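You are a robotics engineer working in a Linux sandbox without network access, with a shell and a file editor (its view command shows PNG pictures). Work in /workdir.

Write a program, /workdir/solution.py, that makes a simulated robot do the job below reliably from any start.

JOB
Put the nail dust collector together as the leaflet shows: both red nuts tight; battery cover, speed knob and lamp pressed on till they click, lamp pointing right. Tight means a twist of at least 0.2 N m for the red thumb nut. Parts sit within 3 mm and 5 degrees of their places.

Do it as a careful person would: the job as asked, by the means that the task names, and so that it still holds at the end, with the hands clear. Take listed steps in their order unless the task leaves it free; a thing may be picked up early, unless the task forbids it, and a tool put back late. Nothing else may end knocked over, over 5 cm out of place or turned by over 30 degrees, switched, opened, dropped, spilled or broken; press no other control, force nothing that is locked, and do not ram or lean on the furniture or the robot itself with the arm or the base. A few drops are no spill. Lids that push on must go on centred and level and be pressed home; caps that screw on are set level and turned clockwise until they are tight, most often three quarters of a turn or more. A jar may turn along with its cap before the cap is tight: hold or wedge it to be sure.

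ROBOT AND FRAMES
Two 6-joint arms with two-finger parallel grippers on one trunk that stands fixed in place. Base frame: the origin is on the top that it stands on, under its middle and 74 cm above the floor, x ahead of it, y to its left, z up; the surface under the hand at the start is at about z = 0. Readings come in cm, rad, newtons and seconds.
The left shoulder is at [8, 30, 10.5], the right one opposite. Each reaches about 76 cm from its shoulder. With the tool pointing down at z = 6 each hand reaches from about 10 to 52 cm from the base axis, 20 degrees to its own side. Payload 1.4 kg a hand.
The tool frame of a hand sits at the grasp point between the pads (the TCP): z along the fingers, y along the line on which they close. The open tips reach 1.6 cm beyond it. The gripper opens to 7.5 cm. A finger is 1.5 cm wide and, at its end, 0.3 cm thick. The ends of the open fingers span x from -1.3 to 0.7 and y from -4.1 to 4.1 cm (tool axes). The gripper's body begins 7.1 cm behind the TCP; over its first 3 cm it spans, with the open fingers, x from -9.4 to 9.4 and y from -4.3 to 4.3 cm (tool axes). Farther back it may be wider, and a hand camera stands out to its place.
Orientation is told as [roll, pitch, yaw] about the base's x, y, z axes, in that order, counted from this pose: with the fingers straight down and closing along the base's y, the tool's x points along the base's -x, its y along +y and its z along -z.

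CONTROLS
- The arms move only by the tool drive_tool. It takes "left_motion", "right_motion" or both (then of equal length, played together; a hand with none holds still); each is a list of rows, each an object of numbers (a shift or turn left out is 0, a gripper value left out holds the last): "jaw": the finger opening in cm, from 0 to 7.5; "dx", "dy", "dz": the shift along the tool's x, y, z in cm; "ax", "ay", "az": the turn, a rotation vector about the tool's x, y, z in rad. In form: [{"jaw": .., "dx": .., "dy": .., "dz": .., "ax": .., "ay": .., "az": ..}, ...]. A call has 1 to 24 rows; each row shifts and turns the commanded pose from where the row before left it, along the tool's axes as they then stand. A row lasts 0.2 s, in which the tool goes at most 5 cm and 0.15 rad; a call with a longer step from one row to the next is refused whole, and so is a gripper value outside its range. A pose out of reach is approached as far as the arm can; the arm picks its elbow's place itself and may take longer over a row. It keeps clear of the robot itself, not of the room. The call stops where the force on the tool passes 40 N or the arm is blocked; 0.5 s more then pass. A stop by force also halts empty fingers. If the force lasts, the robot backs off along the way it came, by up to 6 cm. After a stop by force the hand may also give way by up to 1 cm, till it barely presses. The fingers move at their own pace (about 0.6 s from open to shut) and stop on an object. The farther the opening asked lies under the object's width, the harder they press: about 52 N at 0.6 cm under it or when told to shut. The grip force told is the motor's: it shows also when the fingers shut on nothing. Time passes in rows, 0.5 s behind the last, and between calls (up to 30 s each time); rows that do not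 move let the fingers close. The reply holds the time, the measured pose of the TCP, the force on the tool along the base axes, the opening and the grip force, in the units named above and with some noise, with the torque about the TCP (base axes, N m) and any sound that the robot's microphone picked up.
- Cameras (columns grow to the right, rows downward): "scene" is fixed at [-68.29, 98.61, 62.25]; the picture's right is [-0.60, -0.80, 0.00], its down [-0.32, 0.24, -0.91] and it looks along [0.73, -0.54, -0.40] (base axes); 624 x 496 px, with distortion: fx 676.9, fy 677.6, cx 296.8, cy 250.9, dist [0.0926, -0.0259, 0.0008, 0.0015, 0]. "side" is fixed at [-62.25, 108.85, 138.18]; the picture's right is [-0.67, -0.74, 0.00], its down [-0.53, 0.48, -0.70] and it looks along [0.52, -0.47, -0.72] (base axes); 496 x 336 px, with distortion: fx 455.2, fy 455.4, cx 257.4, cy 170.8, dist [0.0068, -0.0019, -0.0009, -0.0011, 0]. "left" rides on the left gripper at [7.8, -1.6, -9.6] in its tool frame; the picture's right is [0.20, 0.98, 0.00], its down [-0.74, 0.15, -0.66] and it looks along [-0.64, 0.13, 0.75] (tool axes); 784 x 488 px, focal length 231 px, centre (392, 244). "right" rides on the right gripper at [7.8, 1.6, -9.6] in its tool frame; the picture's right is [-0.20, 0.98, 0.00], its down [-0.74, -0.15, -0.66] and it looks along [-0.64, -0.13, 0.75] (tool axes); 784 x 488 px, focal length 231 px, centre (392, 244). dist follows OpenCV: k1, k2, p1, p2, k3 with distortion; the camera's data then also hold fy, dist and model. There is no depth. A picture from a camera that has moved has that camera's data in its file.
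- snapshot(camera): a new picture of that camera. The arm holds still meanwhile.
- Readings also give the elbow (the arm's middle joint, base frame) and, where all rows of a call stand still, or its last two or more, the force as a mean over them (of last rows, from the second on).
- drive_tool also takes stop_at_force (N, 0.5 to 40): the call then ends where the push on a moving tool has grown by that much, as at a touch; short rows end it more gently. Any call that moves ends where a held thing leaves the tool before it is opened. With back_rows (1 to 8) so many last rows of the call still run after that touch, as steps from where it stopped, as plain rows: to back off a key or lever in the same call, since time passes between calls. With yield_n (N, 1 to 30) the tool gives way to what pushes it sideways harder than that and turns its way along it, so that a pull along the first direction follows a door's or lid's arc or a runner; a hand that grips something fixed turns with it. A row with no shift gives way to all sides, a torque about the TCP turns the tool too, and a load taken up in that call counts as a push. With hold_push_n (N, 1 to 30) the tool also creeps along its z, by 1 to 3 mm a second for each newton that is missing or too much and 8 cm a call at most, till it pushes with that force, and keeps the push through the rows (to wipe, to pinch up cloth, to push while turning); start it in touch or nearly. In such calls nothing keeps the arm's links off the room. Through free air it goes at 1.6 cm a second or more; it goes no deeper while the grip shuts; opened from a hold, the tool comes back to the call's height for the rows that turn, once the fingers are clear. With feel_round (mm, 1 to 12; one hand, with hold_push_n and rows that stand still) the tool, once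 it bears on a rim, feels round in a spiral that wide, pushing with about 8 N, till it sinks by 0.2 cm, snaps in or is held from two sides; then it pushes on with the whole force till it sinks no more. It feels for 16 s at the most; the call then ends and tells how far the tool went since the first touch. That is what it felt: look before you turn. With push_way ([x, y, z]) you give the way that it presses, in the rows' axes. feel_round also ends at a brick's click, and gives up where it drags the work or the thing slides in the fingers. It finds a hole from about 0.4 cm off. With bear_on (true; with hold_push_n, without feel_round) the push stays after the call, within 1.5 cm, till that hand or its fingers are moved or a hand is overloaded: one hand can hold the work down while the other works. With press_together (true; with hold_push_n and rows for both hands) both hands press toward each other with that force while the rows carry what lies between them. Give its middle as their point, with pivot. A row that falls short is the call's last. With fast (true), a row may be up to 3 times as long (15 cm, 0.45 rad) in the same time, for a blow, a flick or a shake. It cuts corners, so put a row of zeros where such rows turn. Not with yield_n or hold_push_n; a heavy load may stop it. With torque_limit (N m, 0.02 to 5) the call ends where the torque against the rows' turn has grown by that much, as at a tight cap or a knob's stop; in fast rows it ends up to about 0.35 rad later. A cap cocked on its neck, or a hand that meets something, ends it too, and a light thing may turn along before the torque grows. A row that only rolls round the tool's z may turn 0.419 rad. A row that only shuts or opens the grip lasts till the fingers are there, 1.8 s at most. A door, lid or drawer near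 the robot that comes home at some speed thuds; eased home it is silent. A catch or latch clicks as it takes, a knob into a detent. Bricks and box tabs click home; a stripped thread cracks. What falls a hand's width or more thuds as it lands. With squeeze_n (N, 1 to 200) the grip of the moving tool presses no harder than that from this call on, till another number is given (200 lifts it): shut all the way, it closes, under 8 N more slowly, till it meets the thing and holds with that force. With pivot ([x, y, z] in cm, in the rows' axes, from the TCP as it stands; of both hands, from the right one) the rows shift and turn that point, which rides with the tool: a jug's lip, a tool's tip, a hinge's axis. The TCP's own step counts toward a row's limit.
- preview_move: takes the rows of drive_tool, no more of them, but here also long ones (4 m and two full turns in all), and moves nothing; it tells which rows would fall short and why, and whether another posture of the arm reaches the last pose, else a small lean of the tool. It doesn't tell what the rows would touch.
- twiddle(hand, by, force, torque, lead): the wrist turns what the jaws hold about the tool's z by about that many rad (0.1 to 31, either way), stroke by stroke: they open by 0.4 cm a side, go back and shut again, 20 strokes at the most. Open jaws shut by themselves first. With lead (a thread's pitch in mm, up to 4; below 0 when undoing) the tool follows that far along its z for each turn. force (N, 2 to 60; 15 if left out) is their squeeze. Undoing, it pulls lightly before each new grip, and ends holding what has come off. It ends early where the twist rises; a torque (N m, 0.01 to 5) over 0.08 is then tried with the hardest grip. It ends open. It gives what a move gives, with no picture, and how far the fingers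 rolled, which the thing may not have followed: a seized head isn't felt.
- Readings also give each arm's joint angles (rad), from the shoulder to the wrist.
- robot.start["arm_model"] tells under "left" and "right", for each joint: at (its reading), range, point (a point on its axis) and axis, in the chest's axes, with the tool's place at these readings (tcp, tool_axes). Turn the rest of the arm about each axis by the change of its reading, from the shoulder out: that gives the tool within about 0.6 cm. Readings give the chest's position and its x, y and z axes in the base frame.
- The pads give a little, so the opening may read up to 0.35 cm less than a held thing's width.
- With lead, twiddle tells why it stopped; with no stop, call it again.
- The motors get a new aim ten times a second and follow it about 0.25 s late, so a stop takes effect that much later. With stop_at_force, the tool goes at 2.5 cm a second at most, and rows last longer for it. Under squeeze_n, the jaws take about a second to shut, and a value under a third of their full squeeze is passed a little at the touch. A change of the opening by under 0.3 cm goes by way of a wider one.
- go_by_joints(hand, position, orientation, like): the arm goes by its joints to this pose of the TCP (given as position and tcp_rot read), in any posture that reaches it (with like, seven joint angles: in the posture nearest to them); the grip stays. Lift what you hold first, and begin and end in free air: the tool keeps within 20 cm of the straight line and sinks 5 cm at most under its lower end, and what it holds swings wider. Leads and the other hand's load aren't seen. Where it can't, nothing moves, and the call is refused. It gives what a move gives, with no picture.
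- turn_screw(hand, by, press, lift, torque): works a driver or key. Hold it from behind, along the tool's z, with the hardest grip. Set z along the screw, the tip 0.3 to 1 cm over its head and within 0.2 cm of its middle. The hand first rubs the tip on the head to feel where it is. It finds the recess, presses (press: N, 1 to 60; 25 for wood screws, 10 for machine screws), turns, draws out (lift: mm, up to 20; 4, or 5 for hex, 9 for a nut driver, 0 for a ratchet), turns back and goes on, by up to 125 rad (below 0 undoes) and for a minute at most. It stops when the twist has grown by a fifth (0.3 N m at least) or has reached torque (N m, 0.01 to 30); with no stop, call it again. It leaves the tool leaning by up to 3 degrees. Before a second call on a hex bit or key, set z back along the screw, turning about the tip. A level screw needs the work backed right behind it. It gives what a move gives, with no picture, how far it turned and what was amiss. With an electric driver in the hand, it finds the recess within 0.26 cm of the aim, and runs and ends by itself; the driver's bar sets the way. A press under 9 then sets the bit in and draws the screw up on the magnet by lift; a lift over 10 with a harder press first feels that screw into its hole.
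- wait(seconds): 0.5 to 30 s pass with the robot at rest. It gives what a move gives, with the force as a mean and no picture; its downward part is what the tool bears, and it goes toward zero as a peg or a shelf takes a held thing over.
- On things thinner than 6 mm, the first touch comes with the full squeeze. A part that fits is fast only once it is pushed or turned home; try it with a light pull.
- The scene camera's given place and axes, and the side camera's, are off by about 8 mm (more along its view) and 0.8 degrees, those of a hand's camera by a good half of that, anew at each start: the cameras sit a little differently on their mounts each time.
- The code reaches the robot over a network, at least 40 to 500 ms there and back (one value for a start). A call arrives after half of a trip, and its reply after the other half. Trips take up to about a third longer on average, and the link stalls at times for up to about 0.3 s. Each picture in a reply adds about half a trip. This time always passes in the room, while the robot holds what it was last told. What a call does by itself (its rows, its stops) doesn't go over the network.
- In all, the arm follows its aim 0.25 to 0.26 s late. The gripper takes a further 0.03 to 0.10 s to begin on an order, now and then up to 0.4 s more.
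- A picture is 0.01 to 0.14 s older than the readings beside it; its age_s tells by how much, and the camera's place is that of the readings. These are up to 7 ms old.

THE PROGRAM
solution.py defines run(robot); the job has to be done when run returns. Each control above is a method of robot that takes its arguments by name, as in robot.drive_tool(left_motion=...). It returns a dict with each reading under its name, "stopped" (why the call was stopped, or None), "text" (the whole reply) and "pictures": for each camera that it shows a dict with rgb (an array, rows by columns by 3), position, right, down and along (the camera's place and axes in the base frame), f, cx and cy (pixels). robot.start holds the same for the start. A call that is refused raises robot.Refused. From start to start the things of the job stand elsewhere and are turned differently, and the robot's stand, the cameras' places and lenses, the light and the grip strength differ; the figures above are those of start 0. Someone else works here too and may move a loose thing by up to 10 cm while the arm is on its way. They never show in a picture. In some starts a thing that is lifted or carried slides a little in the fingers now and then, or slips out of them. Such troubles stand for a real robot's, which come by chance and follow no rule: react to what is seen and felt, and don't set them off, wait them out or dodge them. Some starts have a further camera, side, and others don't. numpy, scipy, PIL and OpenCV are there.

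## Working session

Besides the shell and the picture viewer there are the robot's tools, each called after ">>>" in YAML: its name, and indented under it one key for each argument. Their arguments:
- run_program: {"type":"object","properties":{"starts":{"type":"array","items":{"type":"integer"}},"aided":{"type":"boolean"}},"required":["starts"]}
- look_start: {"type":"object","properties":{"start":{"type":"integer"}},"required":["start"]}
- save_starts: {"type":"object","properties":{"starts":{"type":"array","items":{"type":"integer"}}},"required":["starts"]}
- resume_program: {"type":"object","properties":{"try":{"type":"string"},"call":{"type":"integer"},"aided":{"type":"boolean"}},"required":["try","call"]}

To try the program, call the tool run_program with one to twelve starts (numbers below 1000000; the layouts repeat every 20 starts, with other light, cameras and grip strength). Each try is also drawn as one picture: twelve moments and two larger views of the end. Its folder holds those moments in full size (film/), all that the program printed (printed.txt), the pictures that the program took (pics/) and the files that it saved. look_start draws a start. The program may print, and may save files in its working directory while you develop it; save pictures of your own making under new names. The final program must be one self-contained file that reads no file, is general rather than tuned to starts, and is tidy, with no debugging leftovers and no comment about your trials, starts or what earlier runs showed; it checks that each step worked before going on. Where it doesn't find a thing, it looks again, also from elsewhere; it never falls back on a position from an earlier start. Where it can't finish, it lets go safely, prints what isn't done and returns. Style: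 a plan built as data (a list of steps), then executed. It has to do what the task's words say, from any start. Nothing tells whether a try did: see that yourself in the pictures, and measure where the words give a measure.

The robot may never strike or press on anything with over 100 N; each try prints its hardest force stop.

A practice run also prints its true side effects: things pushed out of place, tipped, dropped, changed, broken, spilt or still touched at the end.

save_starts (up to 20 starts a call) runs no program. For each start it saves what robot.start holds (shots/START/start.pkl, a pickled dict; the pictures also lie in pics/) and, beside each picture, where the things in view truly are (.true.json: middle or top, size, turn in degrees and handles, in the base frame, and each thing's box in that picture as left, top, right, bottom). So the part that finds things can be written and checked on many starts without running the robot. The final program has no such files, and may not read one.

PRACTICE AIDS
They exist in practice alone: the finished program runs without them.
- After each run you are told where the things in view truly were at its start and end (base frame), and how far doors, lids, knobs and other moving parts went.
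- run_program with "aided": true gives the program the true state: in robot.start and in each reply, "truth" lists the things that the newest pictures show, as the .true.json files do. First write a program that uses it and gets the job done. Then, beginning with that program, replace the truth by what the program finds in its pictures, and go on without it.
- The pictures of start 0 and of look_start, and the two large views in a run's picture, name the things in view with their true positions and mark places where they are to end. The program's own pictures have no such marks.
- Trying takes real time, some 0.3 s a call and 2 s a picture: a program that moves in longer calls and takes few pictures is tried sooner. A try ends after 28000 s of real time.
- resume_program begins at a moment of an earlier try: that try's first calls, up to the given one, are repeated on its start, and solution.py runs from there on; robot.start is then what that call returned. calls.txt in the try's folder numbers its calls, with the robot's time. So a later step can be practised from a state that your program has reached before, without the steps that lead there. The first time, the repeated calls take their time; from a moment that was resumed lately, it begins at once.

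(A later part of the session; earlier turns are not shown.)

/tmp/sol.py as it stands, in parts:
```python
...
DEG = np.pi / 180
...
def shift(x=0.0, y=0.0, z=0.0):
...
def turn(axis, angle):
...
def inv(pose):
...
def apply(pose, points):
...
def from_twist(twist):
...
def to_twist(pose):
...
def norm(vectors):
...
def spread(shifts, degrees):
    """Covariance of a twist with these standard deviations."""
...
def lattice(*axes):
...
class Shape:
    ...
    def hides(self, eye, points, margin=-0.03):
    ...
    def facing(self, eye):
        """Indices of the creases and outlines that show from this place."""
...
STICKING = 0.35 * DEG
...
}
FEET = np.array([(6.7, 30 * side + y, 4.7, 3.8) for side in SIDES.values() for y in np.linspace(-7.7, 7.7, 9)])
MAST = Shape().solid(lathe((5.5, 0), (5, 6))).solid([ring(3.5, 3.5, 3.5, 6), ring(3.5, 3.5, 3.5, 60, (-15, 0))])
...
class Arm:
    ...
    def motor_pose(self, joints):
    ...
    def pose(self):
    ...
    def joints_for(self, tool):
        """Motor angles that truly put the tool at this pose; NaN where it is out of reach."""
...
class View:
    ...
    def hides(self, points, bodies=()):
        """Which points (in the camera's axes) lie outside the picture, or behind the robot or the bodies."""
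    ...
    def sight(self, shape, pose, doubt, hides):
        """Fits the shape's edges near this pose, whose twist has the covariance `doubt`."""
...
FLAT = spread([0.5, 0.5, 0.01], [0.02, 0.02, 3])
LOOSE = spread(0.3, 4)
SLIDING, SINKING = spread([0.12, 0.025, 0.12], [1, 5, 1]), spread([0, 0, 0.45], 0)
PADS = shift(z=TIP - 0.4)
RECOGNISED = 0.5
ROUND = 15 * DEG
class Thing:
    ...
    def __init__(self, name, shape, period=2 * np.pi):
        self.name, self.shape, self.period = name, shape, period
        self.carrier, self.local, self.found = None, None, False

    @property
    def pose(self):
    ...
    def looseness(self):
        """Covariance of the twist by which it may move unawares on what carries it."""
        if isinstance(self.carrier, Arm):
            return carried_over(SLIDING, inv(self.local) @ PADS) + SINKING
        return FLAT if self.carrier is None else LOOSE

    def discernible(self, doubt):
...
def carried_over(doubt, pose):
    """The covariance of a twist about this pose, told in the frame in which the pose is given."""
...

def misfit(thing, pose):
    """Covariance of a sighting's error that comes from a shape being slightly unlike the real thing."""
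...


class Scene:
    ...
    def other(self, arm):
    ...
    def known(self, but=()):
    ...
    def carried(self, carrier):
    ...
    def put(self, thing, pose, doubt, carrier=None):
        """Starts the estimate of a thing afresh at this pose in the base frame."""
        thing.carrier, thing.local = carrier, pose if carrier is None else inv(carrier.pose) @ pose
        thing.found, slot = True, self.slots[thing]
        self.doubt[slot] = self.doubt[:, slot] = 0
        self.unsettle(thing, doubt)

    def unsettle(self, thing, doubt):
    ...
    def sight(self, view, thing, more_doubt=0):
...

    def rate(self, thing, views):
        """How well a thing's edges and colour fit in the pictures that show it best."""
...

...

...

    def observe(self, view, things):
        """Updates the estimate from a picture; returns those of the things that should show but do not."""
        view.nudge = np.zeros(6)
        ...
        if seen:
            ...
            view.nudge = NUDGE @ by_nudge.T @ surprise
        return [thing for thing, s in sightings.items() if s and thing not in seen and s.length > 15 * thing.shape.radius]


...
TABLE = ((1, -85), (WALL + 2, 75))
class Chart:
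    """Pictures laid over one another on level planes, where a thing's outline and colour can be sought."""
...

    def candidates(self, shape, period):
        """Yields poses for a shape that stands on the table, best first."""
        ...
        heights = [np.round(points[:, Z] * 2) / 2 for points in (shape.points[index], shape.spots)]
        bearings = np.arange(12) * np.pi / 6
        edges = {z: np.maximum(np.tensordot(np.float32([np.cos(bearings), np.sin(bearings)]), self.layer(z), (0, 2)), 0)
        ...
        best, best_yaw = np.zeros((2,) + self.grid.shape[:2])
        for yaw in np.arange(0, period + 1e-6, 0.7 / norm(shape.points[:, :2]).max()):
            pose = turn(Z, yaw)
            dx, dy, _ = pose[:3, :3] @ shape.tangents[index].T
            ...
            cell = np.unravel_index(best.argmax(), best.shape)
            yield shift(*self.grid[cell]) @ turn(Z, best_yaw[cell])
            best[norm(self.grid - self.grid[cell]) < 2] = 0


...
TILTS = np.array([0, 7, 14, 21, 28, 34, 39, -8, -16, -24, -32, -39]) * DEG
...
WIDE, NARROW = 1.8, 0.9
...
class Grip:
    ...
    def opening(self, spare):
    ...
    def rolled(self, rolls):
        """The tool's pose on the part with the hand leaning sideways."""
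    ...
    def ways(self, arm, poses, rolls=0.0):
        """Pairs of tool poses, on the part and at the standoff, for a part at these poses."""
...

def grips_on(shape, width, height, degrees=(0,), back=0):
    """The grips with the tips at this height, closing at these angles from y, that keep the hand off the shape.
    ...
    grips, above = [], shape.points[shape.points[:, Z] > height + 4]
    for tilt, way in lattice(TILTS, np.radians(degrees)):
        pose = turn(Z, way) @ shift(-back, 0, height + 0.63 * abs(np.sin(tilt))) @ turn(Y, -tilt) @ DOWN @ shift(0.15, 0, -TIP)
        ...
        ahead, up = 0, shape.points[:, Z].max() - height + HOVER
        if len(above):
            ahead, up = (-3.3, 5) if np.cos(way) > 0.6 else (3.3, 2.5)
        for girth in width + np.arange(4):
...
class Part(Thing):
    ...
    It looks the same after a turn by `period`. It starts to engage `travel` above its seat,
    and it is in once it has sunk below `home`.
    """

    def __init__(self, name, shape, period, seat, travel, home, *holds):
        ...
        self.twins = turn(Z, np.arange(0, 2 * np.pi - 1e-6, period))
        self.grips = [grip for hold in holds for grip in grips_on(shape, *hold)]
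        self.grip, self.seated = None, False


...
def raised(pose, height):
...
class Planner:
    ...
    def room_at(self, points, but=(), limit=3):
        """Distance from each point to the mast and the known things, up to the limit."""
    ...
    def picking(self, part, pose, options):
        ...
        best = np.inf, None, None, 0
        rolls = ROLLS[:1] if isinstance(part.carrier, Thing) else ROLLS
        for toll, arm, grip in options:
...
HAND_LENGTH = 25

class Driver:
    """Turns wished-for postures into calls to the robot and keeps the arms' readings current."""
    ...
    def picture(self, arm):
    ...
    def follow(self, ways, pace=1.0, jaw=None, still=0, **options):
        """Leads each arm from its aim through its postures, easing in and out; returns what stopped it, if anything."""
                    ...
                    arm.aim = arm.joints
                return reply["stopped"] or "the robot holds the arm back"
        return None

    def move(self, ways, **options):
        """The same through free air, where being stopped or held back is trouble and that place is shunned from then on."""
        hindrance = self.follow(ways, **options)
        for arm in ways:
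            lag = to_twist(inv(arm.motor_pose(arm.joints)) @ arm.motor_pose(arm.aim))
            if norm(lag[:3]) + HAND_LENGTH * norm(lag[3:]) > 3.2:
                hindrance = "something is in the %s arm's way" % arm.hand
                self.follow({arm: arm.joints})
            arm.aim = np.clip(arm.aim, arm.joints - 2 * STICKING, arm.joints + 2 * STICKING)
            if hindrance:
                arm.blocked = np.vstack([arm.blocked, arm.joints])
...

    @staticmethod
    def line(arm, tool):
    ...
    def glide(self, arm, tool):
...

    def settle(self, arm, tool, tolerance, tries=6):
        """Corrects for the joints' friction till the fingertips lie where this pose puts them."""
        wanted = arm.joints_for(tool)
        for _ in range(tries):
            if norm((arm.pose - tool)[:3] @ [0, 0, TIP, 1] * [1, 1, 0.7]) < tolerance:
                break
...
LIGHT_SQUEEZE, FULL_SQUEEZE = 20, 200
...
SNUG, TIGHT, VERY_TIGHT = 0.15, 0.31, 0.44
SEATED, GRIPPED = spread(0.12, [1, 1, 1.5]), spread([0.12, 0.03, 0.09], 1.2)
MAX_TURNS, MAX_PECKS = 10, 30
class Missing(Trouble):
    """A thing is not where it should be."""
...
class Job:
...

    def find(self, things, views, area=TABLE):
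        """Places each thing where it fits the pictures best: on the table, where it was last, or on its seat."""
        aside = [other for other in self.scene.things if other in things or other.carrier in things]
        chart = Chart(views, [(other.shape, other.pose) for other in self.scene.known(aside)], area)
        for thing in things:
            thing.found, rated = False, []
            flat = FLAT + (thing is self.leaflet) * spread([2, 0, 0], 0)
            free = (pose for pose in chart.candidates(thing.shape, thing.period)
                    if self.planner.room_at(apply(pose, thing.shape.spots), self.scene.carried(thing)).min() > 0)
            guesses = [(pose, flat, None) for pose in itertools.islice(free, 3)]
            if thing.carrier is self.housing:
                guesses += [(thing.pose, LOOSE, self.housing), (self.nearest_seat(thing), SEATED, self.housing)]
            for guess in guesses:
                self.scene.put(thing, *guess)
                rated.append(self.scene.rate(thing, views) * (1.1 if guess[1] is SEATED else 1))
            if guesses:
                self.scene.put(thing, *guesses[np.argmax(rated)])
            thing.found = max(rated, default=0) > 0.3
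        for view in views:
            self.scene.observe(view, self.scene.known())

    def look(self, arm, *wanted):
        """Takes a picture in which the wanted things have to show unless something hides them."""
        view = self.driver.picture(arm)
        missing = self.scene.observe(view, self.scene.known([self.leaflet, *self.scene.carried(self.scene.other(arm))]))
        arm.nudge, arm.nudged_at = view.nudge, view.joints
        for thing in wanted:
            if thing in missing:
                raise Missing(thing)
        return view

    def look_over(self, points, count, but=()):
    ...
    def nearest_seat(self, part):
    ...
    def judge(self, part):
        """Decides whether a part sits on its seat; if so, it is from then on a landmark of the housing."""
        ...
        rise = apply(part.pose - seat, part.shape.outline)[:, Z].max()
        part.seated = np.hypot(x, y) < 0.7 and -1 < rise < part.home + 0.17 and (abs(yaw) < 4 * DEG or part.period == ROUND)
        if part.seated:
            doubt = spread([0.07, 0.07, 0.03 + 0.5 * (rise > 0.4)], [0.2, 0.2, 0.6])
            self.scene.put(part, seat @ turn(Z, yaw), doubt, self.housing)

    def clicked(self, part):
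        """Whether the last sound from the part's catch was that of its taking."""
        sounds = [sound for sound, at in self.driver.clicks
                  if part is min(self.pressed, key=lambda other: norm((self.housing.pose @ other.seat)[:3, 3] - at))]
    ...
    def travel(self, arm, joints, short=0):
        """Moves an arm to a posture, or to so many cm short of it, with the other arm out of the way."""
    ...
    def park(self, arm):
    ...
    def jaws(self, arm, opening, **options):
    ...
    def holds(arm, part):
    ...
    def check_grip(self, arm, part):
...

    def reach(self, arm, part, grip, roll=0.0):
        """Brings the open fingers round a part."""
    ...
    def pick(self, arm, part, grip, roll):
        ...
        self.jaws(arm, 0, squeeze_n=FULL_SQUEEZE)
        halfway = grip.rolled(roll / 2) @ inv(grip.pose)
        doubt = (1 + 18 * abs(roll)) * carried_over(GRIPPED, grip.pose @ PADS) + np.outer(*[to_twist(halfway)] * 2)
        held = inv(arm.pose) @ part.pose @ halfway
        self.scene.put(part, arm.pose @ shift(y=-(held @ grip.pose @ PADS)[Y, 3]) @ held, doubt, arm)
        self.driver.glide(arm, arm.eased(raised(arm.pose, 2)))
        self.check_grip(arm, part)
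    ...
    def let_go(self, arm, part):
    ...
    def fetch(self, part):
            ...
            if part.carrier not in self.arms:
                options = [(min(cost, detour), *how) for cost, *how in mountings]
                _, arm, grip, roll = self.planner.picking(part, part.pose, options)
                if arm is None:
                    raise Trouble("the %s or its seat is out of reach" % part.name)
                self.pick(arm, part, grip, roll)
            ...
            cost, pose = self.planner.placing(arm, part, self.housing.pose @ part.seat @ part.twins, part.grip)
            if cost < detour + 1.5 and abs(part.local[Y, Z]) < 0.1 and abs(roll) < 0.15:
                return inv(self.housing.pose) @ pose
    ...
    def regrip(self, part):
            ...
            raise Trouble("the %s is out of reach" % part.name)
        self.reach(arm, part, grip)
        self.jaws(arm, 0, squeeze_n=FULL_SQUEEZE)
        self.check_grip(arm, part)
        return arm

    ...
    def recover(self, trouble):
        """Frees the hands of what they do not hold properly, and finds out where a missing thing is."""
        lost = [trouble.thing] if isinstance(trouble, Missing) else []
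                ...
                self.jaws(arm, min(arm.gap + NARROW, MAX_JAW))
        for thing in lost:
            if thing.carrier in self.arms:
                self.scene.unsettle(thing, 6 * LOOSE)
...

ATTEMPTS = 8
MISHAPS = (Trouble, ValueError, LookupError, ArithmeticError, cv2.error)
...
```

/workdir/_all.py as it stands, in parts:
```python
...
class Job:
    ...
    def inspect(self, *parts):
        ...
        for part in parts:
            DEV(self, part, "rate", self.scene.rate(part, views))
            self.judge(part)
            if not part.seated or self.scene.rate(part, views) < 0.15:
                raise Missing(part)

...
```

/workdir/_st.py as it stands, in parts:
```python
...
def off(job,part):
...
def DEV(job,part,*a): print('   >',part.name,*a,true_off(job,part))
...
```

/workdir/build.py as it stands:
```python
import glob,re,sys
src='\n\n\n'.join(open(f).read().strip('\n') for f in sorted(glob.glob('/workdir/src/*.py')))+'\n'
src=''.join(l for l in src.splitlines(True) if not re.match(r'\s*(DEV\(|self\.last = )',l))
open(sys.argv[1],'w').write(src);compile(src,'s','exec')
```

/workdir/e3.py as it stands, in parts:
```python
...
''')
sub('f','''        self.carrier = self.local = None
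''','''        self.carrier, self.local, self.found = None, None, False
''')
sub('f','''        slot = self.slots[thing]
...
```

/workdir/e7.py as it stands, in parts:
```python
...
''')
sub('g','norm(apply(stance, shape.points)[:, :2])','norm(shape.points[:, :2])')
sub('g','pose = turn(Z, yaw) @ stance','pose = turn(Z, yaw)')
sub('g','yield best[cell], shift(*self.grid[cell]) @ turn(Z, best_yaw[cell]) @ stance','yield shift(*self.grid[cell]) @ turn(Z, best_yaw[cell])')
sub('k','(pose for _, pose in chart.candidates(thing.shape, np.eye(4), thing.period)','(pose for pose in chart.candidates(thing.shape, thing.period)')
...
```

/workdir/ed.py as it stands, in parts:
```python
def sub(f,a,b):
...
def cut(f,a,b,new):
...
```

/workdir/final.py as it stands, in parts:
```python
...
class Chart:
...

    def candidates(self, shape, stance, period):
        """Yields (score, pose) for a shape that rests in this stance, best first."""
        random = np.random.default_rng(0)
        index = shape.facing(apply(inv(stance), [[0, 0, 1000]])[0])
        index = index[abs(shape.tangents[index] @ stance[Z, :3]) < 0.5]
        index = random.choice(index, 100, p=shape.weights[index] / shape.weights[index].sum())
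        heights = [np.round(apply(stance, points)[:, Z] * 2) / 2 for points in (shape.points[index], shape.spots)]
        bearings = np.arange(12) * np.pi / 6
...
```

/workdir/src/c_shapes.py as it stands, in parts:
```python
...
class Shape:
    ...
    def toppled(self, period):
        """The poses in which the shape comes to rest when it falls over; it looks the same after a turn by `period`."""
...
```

```bash
cd /workdir && cat > e10.py <<'EOF'
from ed import *
# --- arms
sub('d','4.7, 3.8) for side','4.7, 4.2) for side')
# --- scene
sub('f','''LOOSE = spread(0.3, 4)
''','''LOOSE, SEATED = spread(0.3, 4), spread(0.12, [1, 1, 1.5])
''')
sub('k','''SEATED, GRIPPED = spread(0.12, [1, 1, 1.5]), spread([0.12, 0.03, 0.09], 1.2)''','''GRIPPED = spread([0.12, 0.03, 0.09], 1.2)''')
sub('f','''        self.carrier, self.local, self.found = None, None, False
''','''        self.carrier = self.local = None
        self.found = self.seated = False
''')
sub('f','''        return FLAT if self.carrier is None else LOOSE
''','''        if self.carrier is None:
            return on_table(self.local)
        return SEATED if self.seated else LOOSE

    @property
    def fallen(self):
        return self.pose[Z, Z] < 0.6
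''')
sub('f','''def misfit(thing, pose):''','''def on_table(pose):
    """Covariance of the twist by which a thing at this pose may slide about on the table."""
    return carried_over(FLAT, inv(pose) @ shift(*pose[:3, 3]))


def misfit(thing, pose):''')
cut('f','    def rate(self','    def observe(','''    def sightings(self, thing, views):
        """Sights a thing in the pictures that show it best."""
        bodies = [(other.shape, other.pose) for other in self.known([thing])]

        def showing(view):
            points = apply(inv(view.camera) @ thing.pose, thing.shape.points[::len(thing.shape.points) // 25])
            return np.mean(~view.hides(points, bodies)) ** 2 / norm(points).mean()

        return list(filter(None, (self.sight(view, thing) for view in sorted(views, key=showing)[-4:])))

    def try_out(self, thing, views, pose, doubt, carrier):
        """Moves a guess to where most pictures put the thing; returns how well its edges and colour then fit, and the guess."""
        self.put(thing, pose, doubt, carrier)
        twists = [s.twist for s in self.sightings(thing, views) if s.match > RECOGNISED]
        guess = pose @ from_twist(np.median(twists + [np.zeros(6)], 0)), doubt / 6, carrier
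        self.put(thing, *guess)
        return np.mean([s.match * s.tint for s in self.sightings(thing, views)] or 0), guess

''')
# --- finder
cut('g','    def candidates(self','        bearings =','''    def candidates(self, shape, stance, period):
        """Yields poses for a shape that rests on the table in this stance, best first."""
        index = shape.facing(apply(inv(stance), [[0, 0, 1000]])[0])
        index = index[abs(shape.tangents[index] @ stance[Z, :3]) < 0.5]
        index = np.random.default_rng(0).choice(index, 100, p=shape.weights[index] / shape.weights[index].sum())
        heights = [np.round(apply(stance, points)[:, Z] * 2) / 2 for points in (shape.points[index], shape.spots)]
''')
sub('g','norm(shape.points[:, :2])','norm(apply(stance, shape.points)[:, :2])')
sub('g','pose = turn(Z, yaw)','pose = turn(Z, yaw) @ stance')
sub('g','@ turn(Z, best_yaw[cell])','@ turn(Z, best_yaw[cell]) @ stance')
# --- parts
sub('h','''ROLLS =''','''STEEP_TILTS = np.array([45, 52, 59, -45, -52]) * DEG
ROLLS =''')
sub('h','def grips_on(shape, width','def grips_on(shape, tilts, width')
sub('h','lattice(TILTS,','lattice(tilts,')
sub('h','''        if len(above):
''','''        if tilt in STEEP_TILTS:
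            ahead, up = -4.5 * np.sin(tilt), 4.5 * np.cos(tilt)
        elif len(above):
''')
sub('h','''    and it is in once it has sunk below `home`.
''','''    and it is in once it has sunk below `home`. Its steep grips serve to stand it up if it has fallen over.
''')
sub('h','''        self.grips = [grip for hold in holds for grip in grips_on(shape, *hold)]
        self.grip, self.seated = None, False
''','''        self.grips = [grip for hold in holds for grip in grips_on(shape, TILTS, *hold)]
        self.steep_grips = grips_on(shape, STEEP_TILTS, *holds[0])
        self.grip = None
''')
# --- planner
sub('i','if isinstance(part.carrier, Thing) else ROLLS','if isinstance(part.carrier, Thing) or part.fallen else ROLLS')
# --- driver
sub('j','''class Driver:''','''class Hindered(Trouble):
    """An arm did not get where it was sent."""

    def __init__(self, arm, reason):
        super().__init__("the %s arm was held up (%s)" % (arm.hand, reason))
        self.arm, self.joints = arm, arm.joints


class Driver:''')
sub('j','"the robot holds the arm back"','"the robot goes no farther"')
cut('j','    def move(self','    @staticmethod','''    def move(self, ways, **options):
        """The same through free air, where it is trouble to be stopped or to lag behind."""
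        reason = self.follow(ways, **options)
        for arm in ways:
            lag = to_twist(inv(arm.motor_pose(arm.joints)) @ arm.motor_pose(arm.aim))
            arm.aim = np.clip(arm.aim, arm.joints - 2 * STICKING, arm.joints + 2 * STICKING)
            if reason or norm(lag[:3]) + HAND_LENGTH * norm(lag[3:]) > 3.2:
                raise Hindered(arm, reason or "it lags behind")

''')
sub('j','def settle(self, arm, tool, tolerance, tries=6):','def settle(self, arm, tool, tolerance):')
sub('j','''till the fingertips lie where this pose puts them."""''','''till the fingertips lie where this pose puts them, ever less strictly."""''')
sub('j','for _ in range(tries):','for tries in range(10):')
sub('j','< tolerance:','< max(tolerance, 0.06 * tries):')
# --- job
cut('k','    def find(self','    def look(self','''    def find(self, things, views, area=TABLE):
        """Seeks the things in these pictures; what has been seen standing before may also have fallen over."""
        aside = [other for other in self.scene.things if other in things or other.carrier in things]
        chart = Chart(views, [(other.shape, other.pose) for other in self.scene.known(aside)], area)
        for thing in things:
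            stances = [(np.eye(4), thing.period)]
            if thing.local is not None:
                stances += [(stance, 2 * np.pi) for stance in thing.shape.toppled(thing.period)]
            thing.found, poses = False, []
            for stance in stances:
                free = (pose for pose in chart.candidates(thing.shape, *stance)
                        if self.planner.room_at(apply(pose, thing.shape.spots), self.scene.carried(thing)).min() > 0)
                poses += itertools.islice(free, 3)
            thing.found = self.locate(thing, views, poses) > 0.28
        for view in views:
            self.scene.observe(view, self.scene.known())

    def locate(self, thing, views, poses=()):
        """Puts a thing where it fits best: at one of these poses on the table, or on or near its seat; tells how well."""
        guesses = [(1, pose, on_table(pose) + (thing is self.leaflet) * spread([2, 0, 0], 0), None) for pose in poses]
        if thing.carrier is self.housing:
            guesses += [(1, thing.pose, LOOSE, self.housing), (1.1, self.nearest_seat(thing), SEATED, self.housing)]
        tried = [(favour, *self.scene.try_out(thing, views, *guess)) for favour, *guess in guesses]
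        if not tried:
            return 0
        _, fit, guess = max(tried, key=lambda option: option[0] * option[1])
        self.scene.put(thing, *guess)
        DEV(self, thing, "FOUND", np.array([t[1] for t in tried]), thing.pose[:3, 3], thing.fallen)
        return fit

''')
sub('k','''    def look(self, arm, *wanted):
        """Takes a picture in which the wanted things have to show unless something hides them."""
        view = self.driver.picture(arm)
        missing = self.scene''','''    def look(self, arm, *wanted, least=RECOGNISED):
        """Takes a picture in which the wanted things have to match at least so well, unless something hides them."""
        view = self.driver.picture(arm)
        matches = self.scene''')
sub('k','            if thing in missing:','            if matches.get(thing, 1) <= least:')
sub('f','returns those of the things that should show but do not."""','returns how well those of the things match that should show in it."""')
sub('f','return [thing for thing, s in sightings.items() if s and thing not in seen and s.length > 15 * thing.shape.radius]','return {thing: s.match for thing, s in sightings.items() if s and s.length > 15 * thing.shape.radius}')
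cut('k','    def reach(self','        halfway =','''    def grasp(self, arm, part, grip, roll=0.0):
        """Brings the fingers round a part and shuts them; if they meet anything else, they let go where they are."""
        part.grip, expected = grip, part.pose
        self.travel(arm, arm.joints_for(grip.ways(arm, part.pose, roll)[1]), short=8)
        self.jaws(arm, grip.opening(WIDE))
        self.look(arm, part, least=0.3)
        self.travel(arm, arm.joints_for(grip.ways(arm, part.pose, roll)[1]))
        self.scene.unsettle(part, on_table(part.pose) / 50)
        self.look(arm, part, least=0.4)
        if norm(apply(part.pose - expected, part.shape.spots)).max() > 1.1:
            raise Missing(part)
        self.driver.glide(arm, raised(part.pose @ grip.rolled(roll), 0.1))
        self.look(arm)
        self.driver.settle(arm, part.pose @ grip.rolled(roll), 0.12)
        self.jaws(arm, 0, squeeze_n=FULL_SQUEEZE)
        if not self.holds(arm, part):
            self.let_go(arm, part)
            raise Missing(part)

    def pick(self, arm, part, grip, roll):
        """Lifts a part; in a hand that leans sideways it may stay level or lean along."""
        self.grasp(arm, part, grip, roll)
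''')
sub('k','''        self.reach(arm, part, grip)
        self.jaws(arm, 0, squeeze_n=FULL_SQUEEZE)
        self.check_grip(arm, part)
''','''        self.grasp(arm, part, grip)
''')
sub('k','''                options = [(min(cost, detour), *how) for cost, *how in mountings]
''','''                options = [(min(cost, detour), *how) for cost, *how in mountings]
                if part.fallen:
                    options = [(0, arm, grip) for arm in self.arms for grip in part.steep_grips]
''')
sub('k','and abs(part.local[Y, Z]) < 0.1 and abs(roll) < 0.15:','and abs(part.local[Y, Z]) < 0.1 and abs(roll) < 0.15 and part.grip.tilt < 42 * DEG:')
sub('k','''        self.scene.put(part, arm.pose @ shift(y=-(held @ grip.pose @ PADS)[Y, 3]) @ held, doubt, arm)
''','''        self.scene.put(part, arm.pose @ shift(y=-(held @ grip.pose @ PADS)[Y, 3]) @ held, doubt, arm)
''')
sub('f','''        thing.found, slot = True, self.slots[thing]
''','''        thing.found, thing.seated, slot = True, False, self.slots[thing]
''')
cut('k','        part.seated = np.hypot','    def clicked','''        seated = np.hypot(x, y) < 0.7 and -1 < rise < part.home + 0.17 and (abs(yaw) < 4 * DEG or part.period == ROUND)
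        DEV(self, part, "JUDGE", off(self, part) / _U, round(rise, 2), seated)
        if seated:
            doubt = spread([0.07, 0.07, 0.03 + 0.5 * (rise > 0.4)], [0.2, 0.2, 0.6])
            self.scene.put(part, seat @ turn(Z, yaw), doubt, self.housing)
        part.seated = seated

''')
sub('k','''        for thing in lost:
''','''        if isinstance(trouble, Hindered):
            self.park(trouble.arm)
            trouble.arm.blocked = np.vstack([trouble.arm.blocked, trouble.joints])
        for thing in lost:
''')
sub('k','''"""Frees the hands of what they do not hold properly, and finds out where a missing thing is."""''','''"""Frees the hands of what they do not hold, shuns the place of a hindrance, and looks for a missing thing."""''')
sub('k','''            DEV(self, part, "rate", self.scene.rate(part, views))
            self.judge(part)
            if not part.seated or self.scene.rate(part, views) < 0.15:
''','''            fit = self.locate(part, views)
            self.judge(part)
            if not part.seated or fit < 0.12:
''')
sub('l','ATTEMPTS = 8','ATTEMPTS = 12')
EOF
python e10.py && python build.py /tmp/sol.py && python lint.py /tmp/sol.py; cat x13.py x15.py; grep -ln "survey\|calibrate(" t*.py | tail -4; cat all7.sh
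```

```text
unused global run

def run(robot):
    R=Rec(robot);job=load_state('/workdir/runs/031_start75/s11.pkl',R);R.n=606
    dev_steps(job,[11,12,13,14,15])
def run(robot):
    job=Job(robot);rng=np.random.default_rng(int(robot.start['left_position'][2]*100));out=[]
    L,R=job.arms
    job.driver.move({arm: posture(arm.aim[0], 34, 29, 0.35, *arm.aim[4:]) for arm in job.arms})
    def preview(arm,poses,tag):
        P=[arm.motor_pose(arm.aim)]+poses
        rows=[dict(zip(ROW_KEYS,to_twist(inv(a)@b).tolist())) for a,b in zip(P,P[1:])]
        try: o=robot.preview_move(**{arm.hand+'_motion':rows})
        except robot.Refused as e: print(e);return
        out.append((tag,arm.hand,arm.gap,P,o['text'],[a.joints for a in job.arms]))
        if len(out)%100==1: print(o['text'])
    for gap in (7.5,3.5):
        for a in job.arms: job.jaws(a,gap)
        job.driver.move({a: posture(0,28,24,.2,0,0) for a in job.arms})
        n=0
        while n<70:
            arm=job.arms[n%2]
            q=posture(rng.uniform(-1.2,1.2),32,rng.uniform(0,12),rng.uniform(-.8,.3),rng.uniform(-.4,.4),rng.uniform(-1.9,1.9))
            A=arm.motor_pose(q)
            if leeway(q)<.03 or not 1.5<A[2,3]<10: continue
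            n+=1
            mid=[arm.motor_pose(j) for j in np.linspace(arm.aim,q,4)[1:]]
            preview(arm,mid+[shift(-26*np.cos(q[0]),-26*np.sin(q[0]))@A],'own')
        for arm,other in ((L,R),(R,L)):
            s=SIDES[arm.hand]
            job.driver.move({other:other.parked});job.driver.move({arm:posture(-s*.9,28,27,.3,0,0)})
            n=0
            while n<30:
                q=posture(-s*rng.uniform(1.2,1.5),rng.uniform(33,40),rng.uniform(0,14),rng.uniform(0,.7),rng.uniform(-.4,.4),rng.uniform(-1.9,1.9))
                A=arm.motor_pose(q)
                if leeway(q)<.03 or not 1.5<A[2,3]<10: continue
                n+=1
                mid=[arm.motor_pose(j) for j in np.linspace(arm.aim,q,4)[1:]]
                preview(arm,mid+[shift(15*np.cos(q[0]),15*np.sin(q[0]))@A],'other')
    _pk.dump(out,open('prev.pkl','wb'))
t1.py
t2.py
t5.py
t6.py
export OMP_NUM_THREADS=1 OPENBLAS_NUM_THREADS=1
python t7.py 0 1 2 3 4 5 6 7 8 9 > /tmp/a.txt 2>&1 &
sleep 1; python t7.py 10 11 12 13 14 15 16 17 18 19 > /tmp/b.txt 2>&1; wait; cat /tmp/a.txt /tmp/b.txt
```

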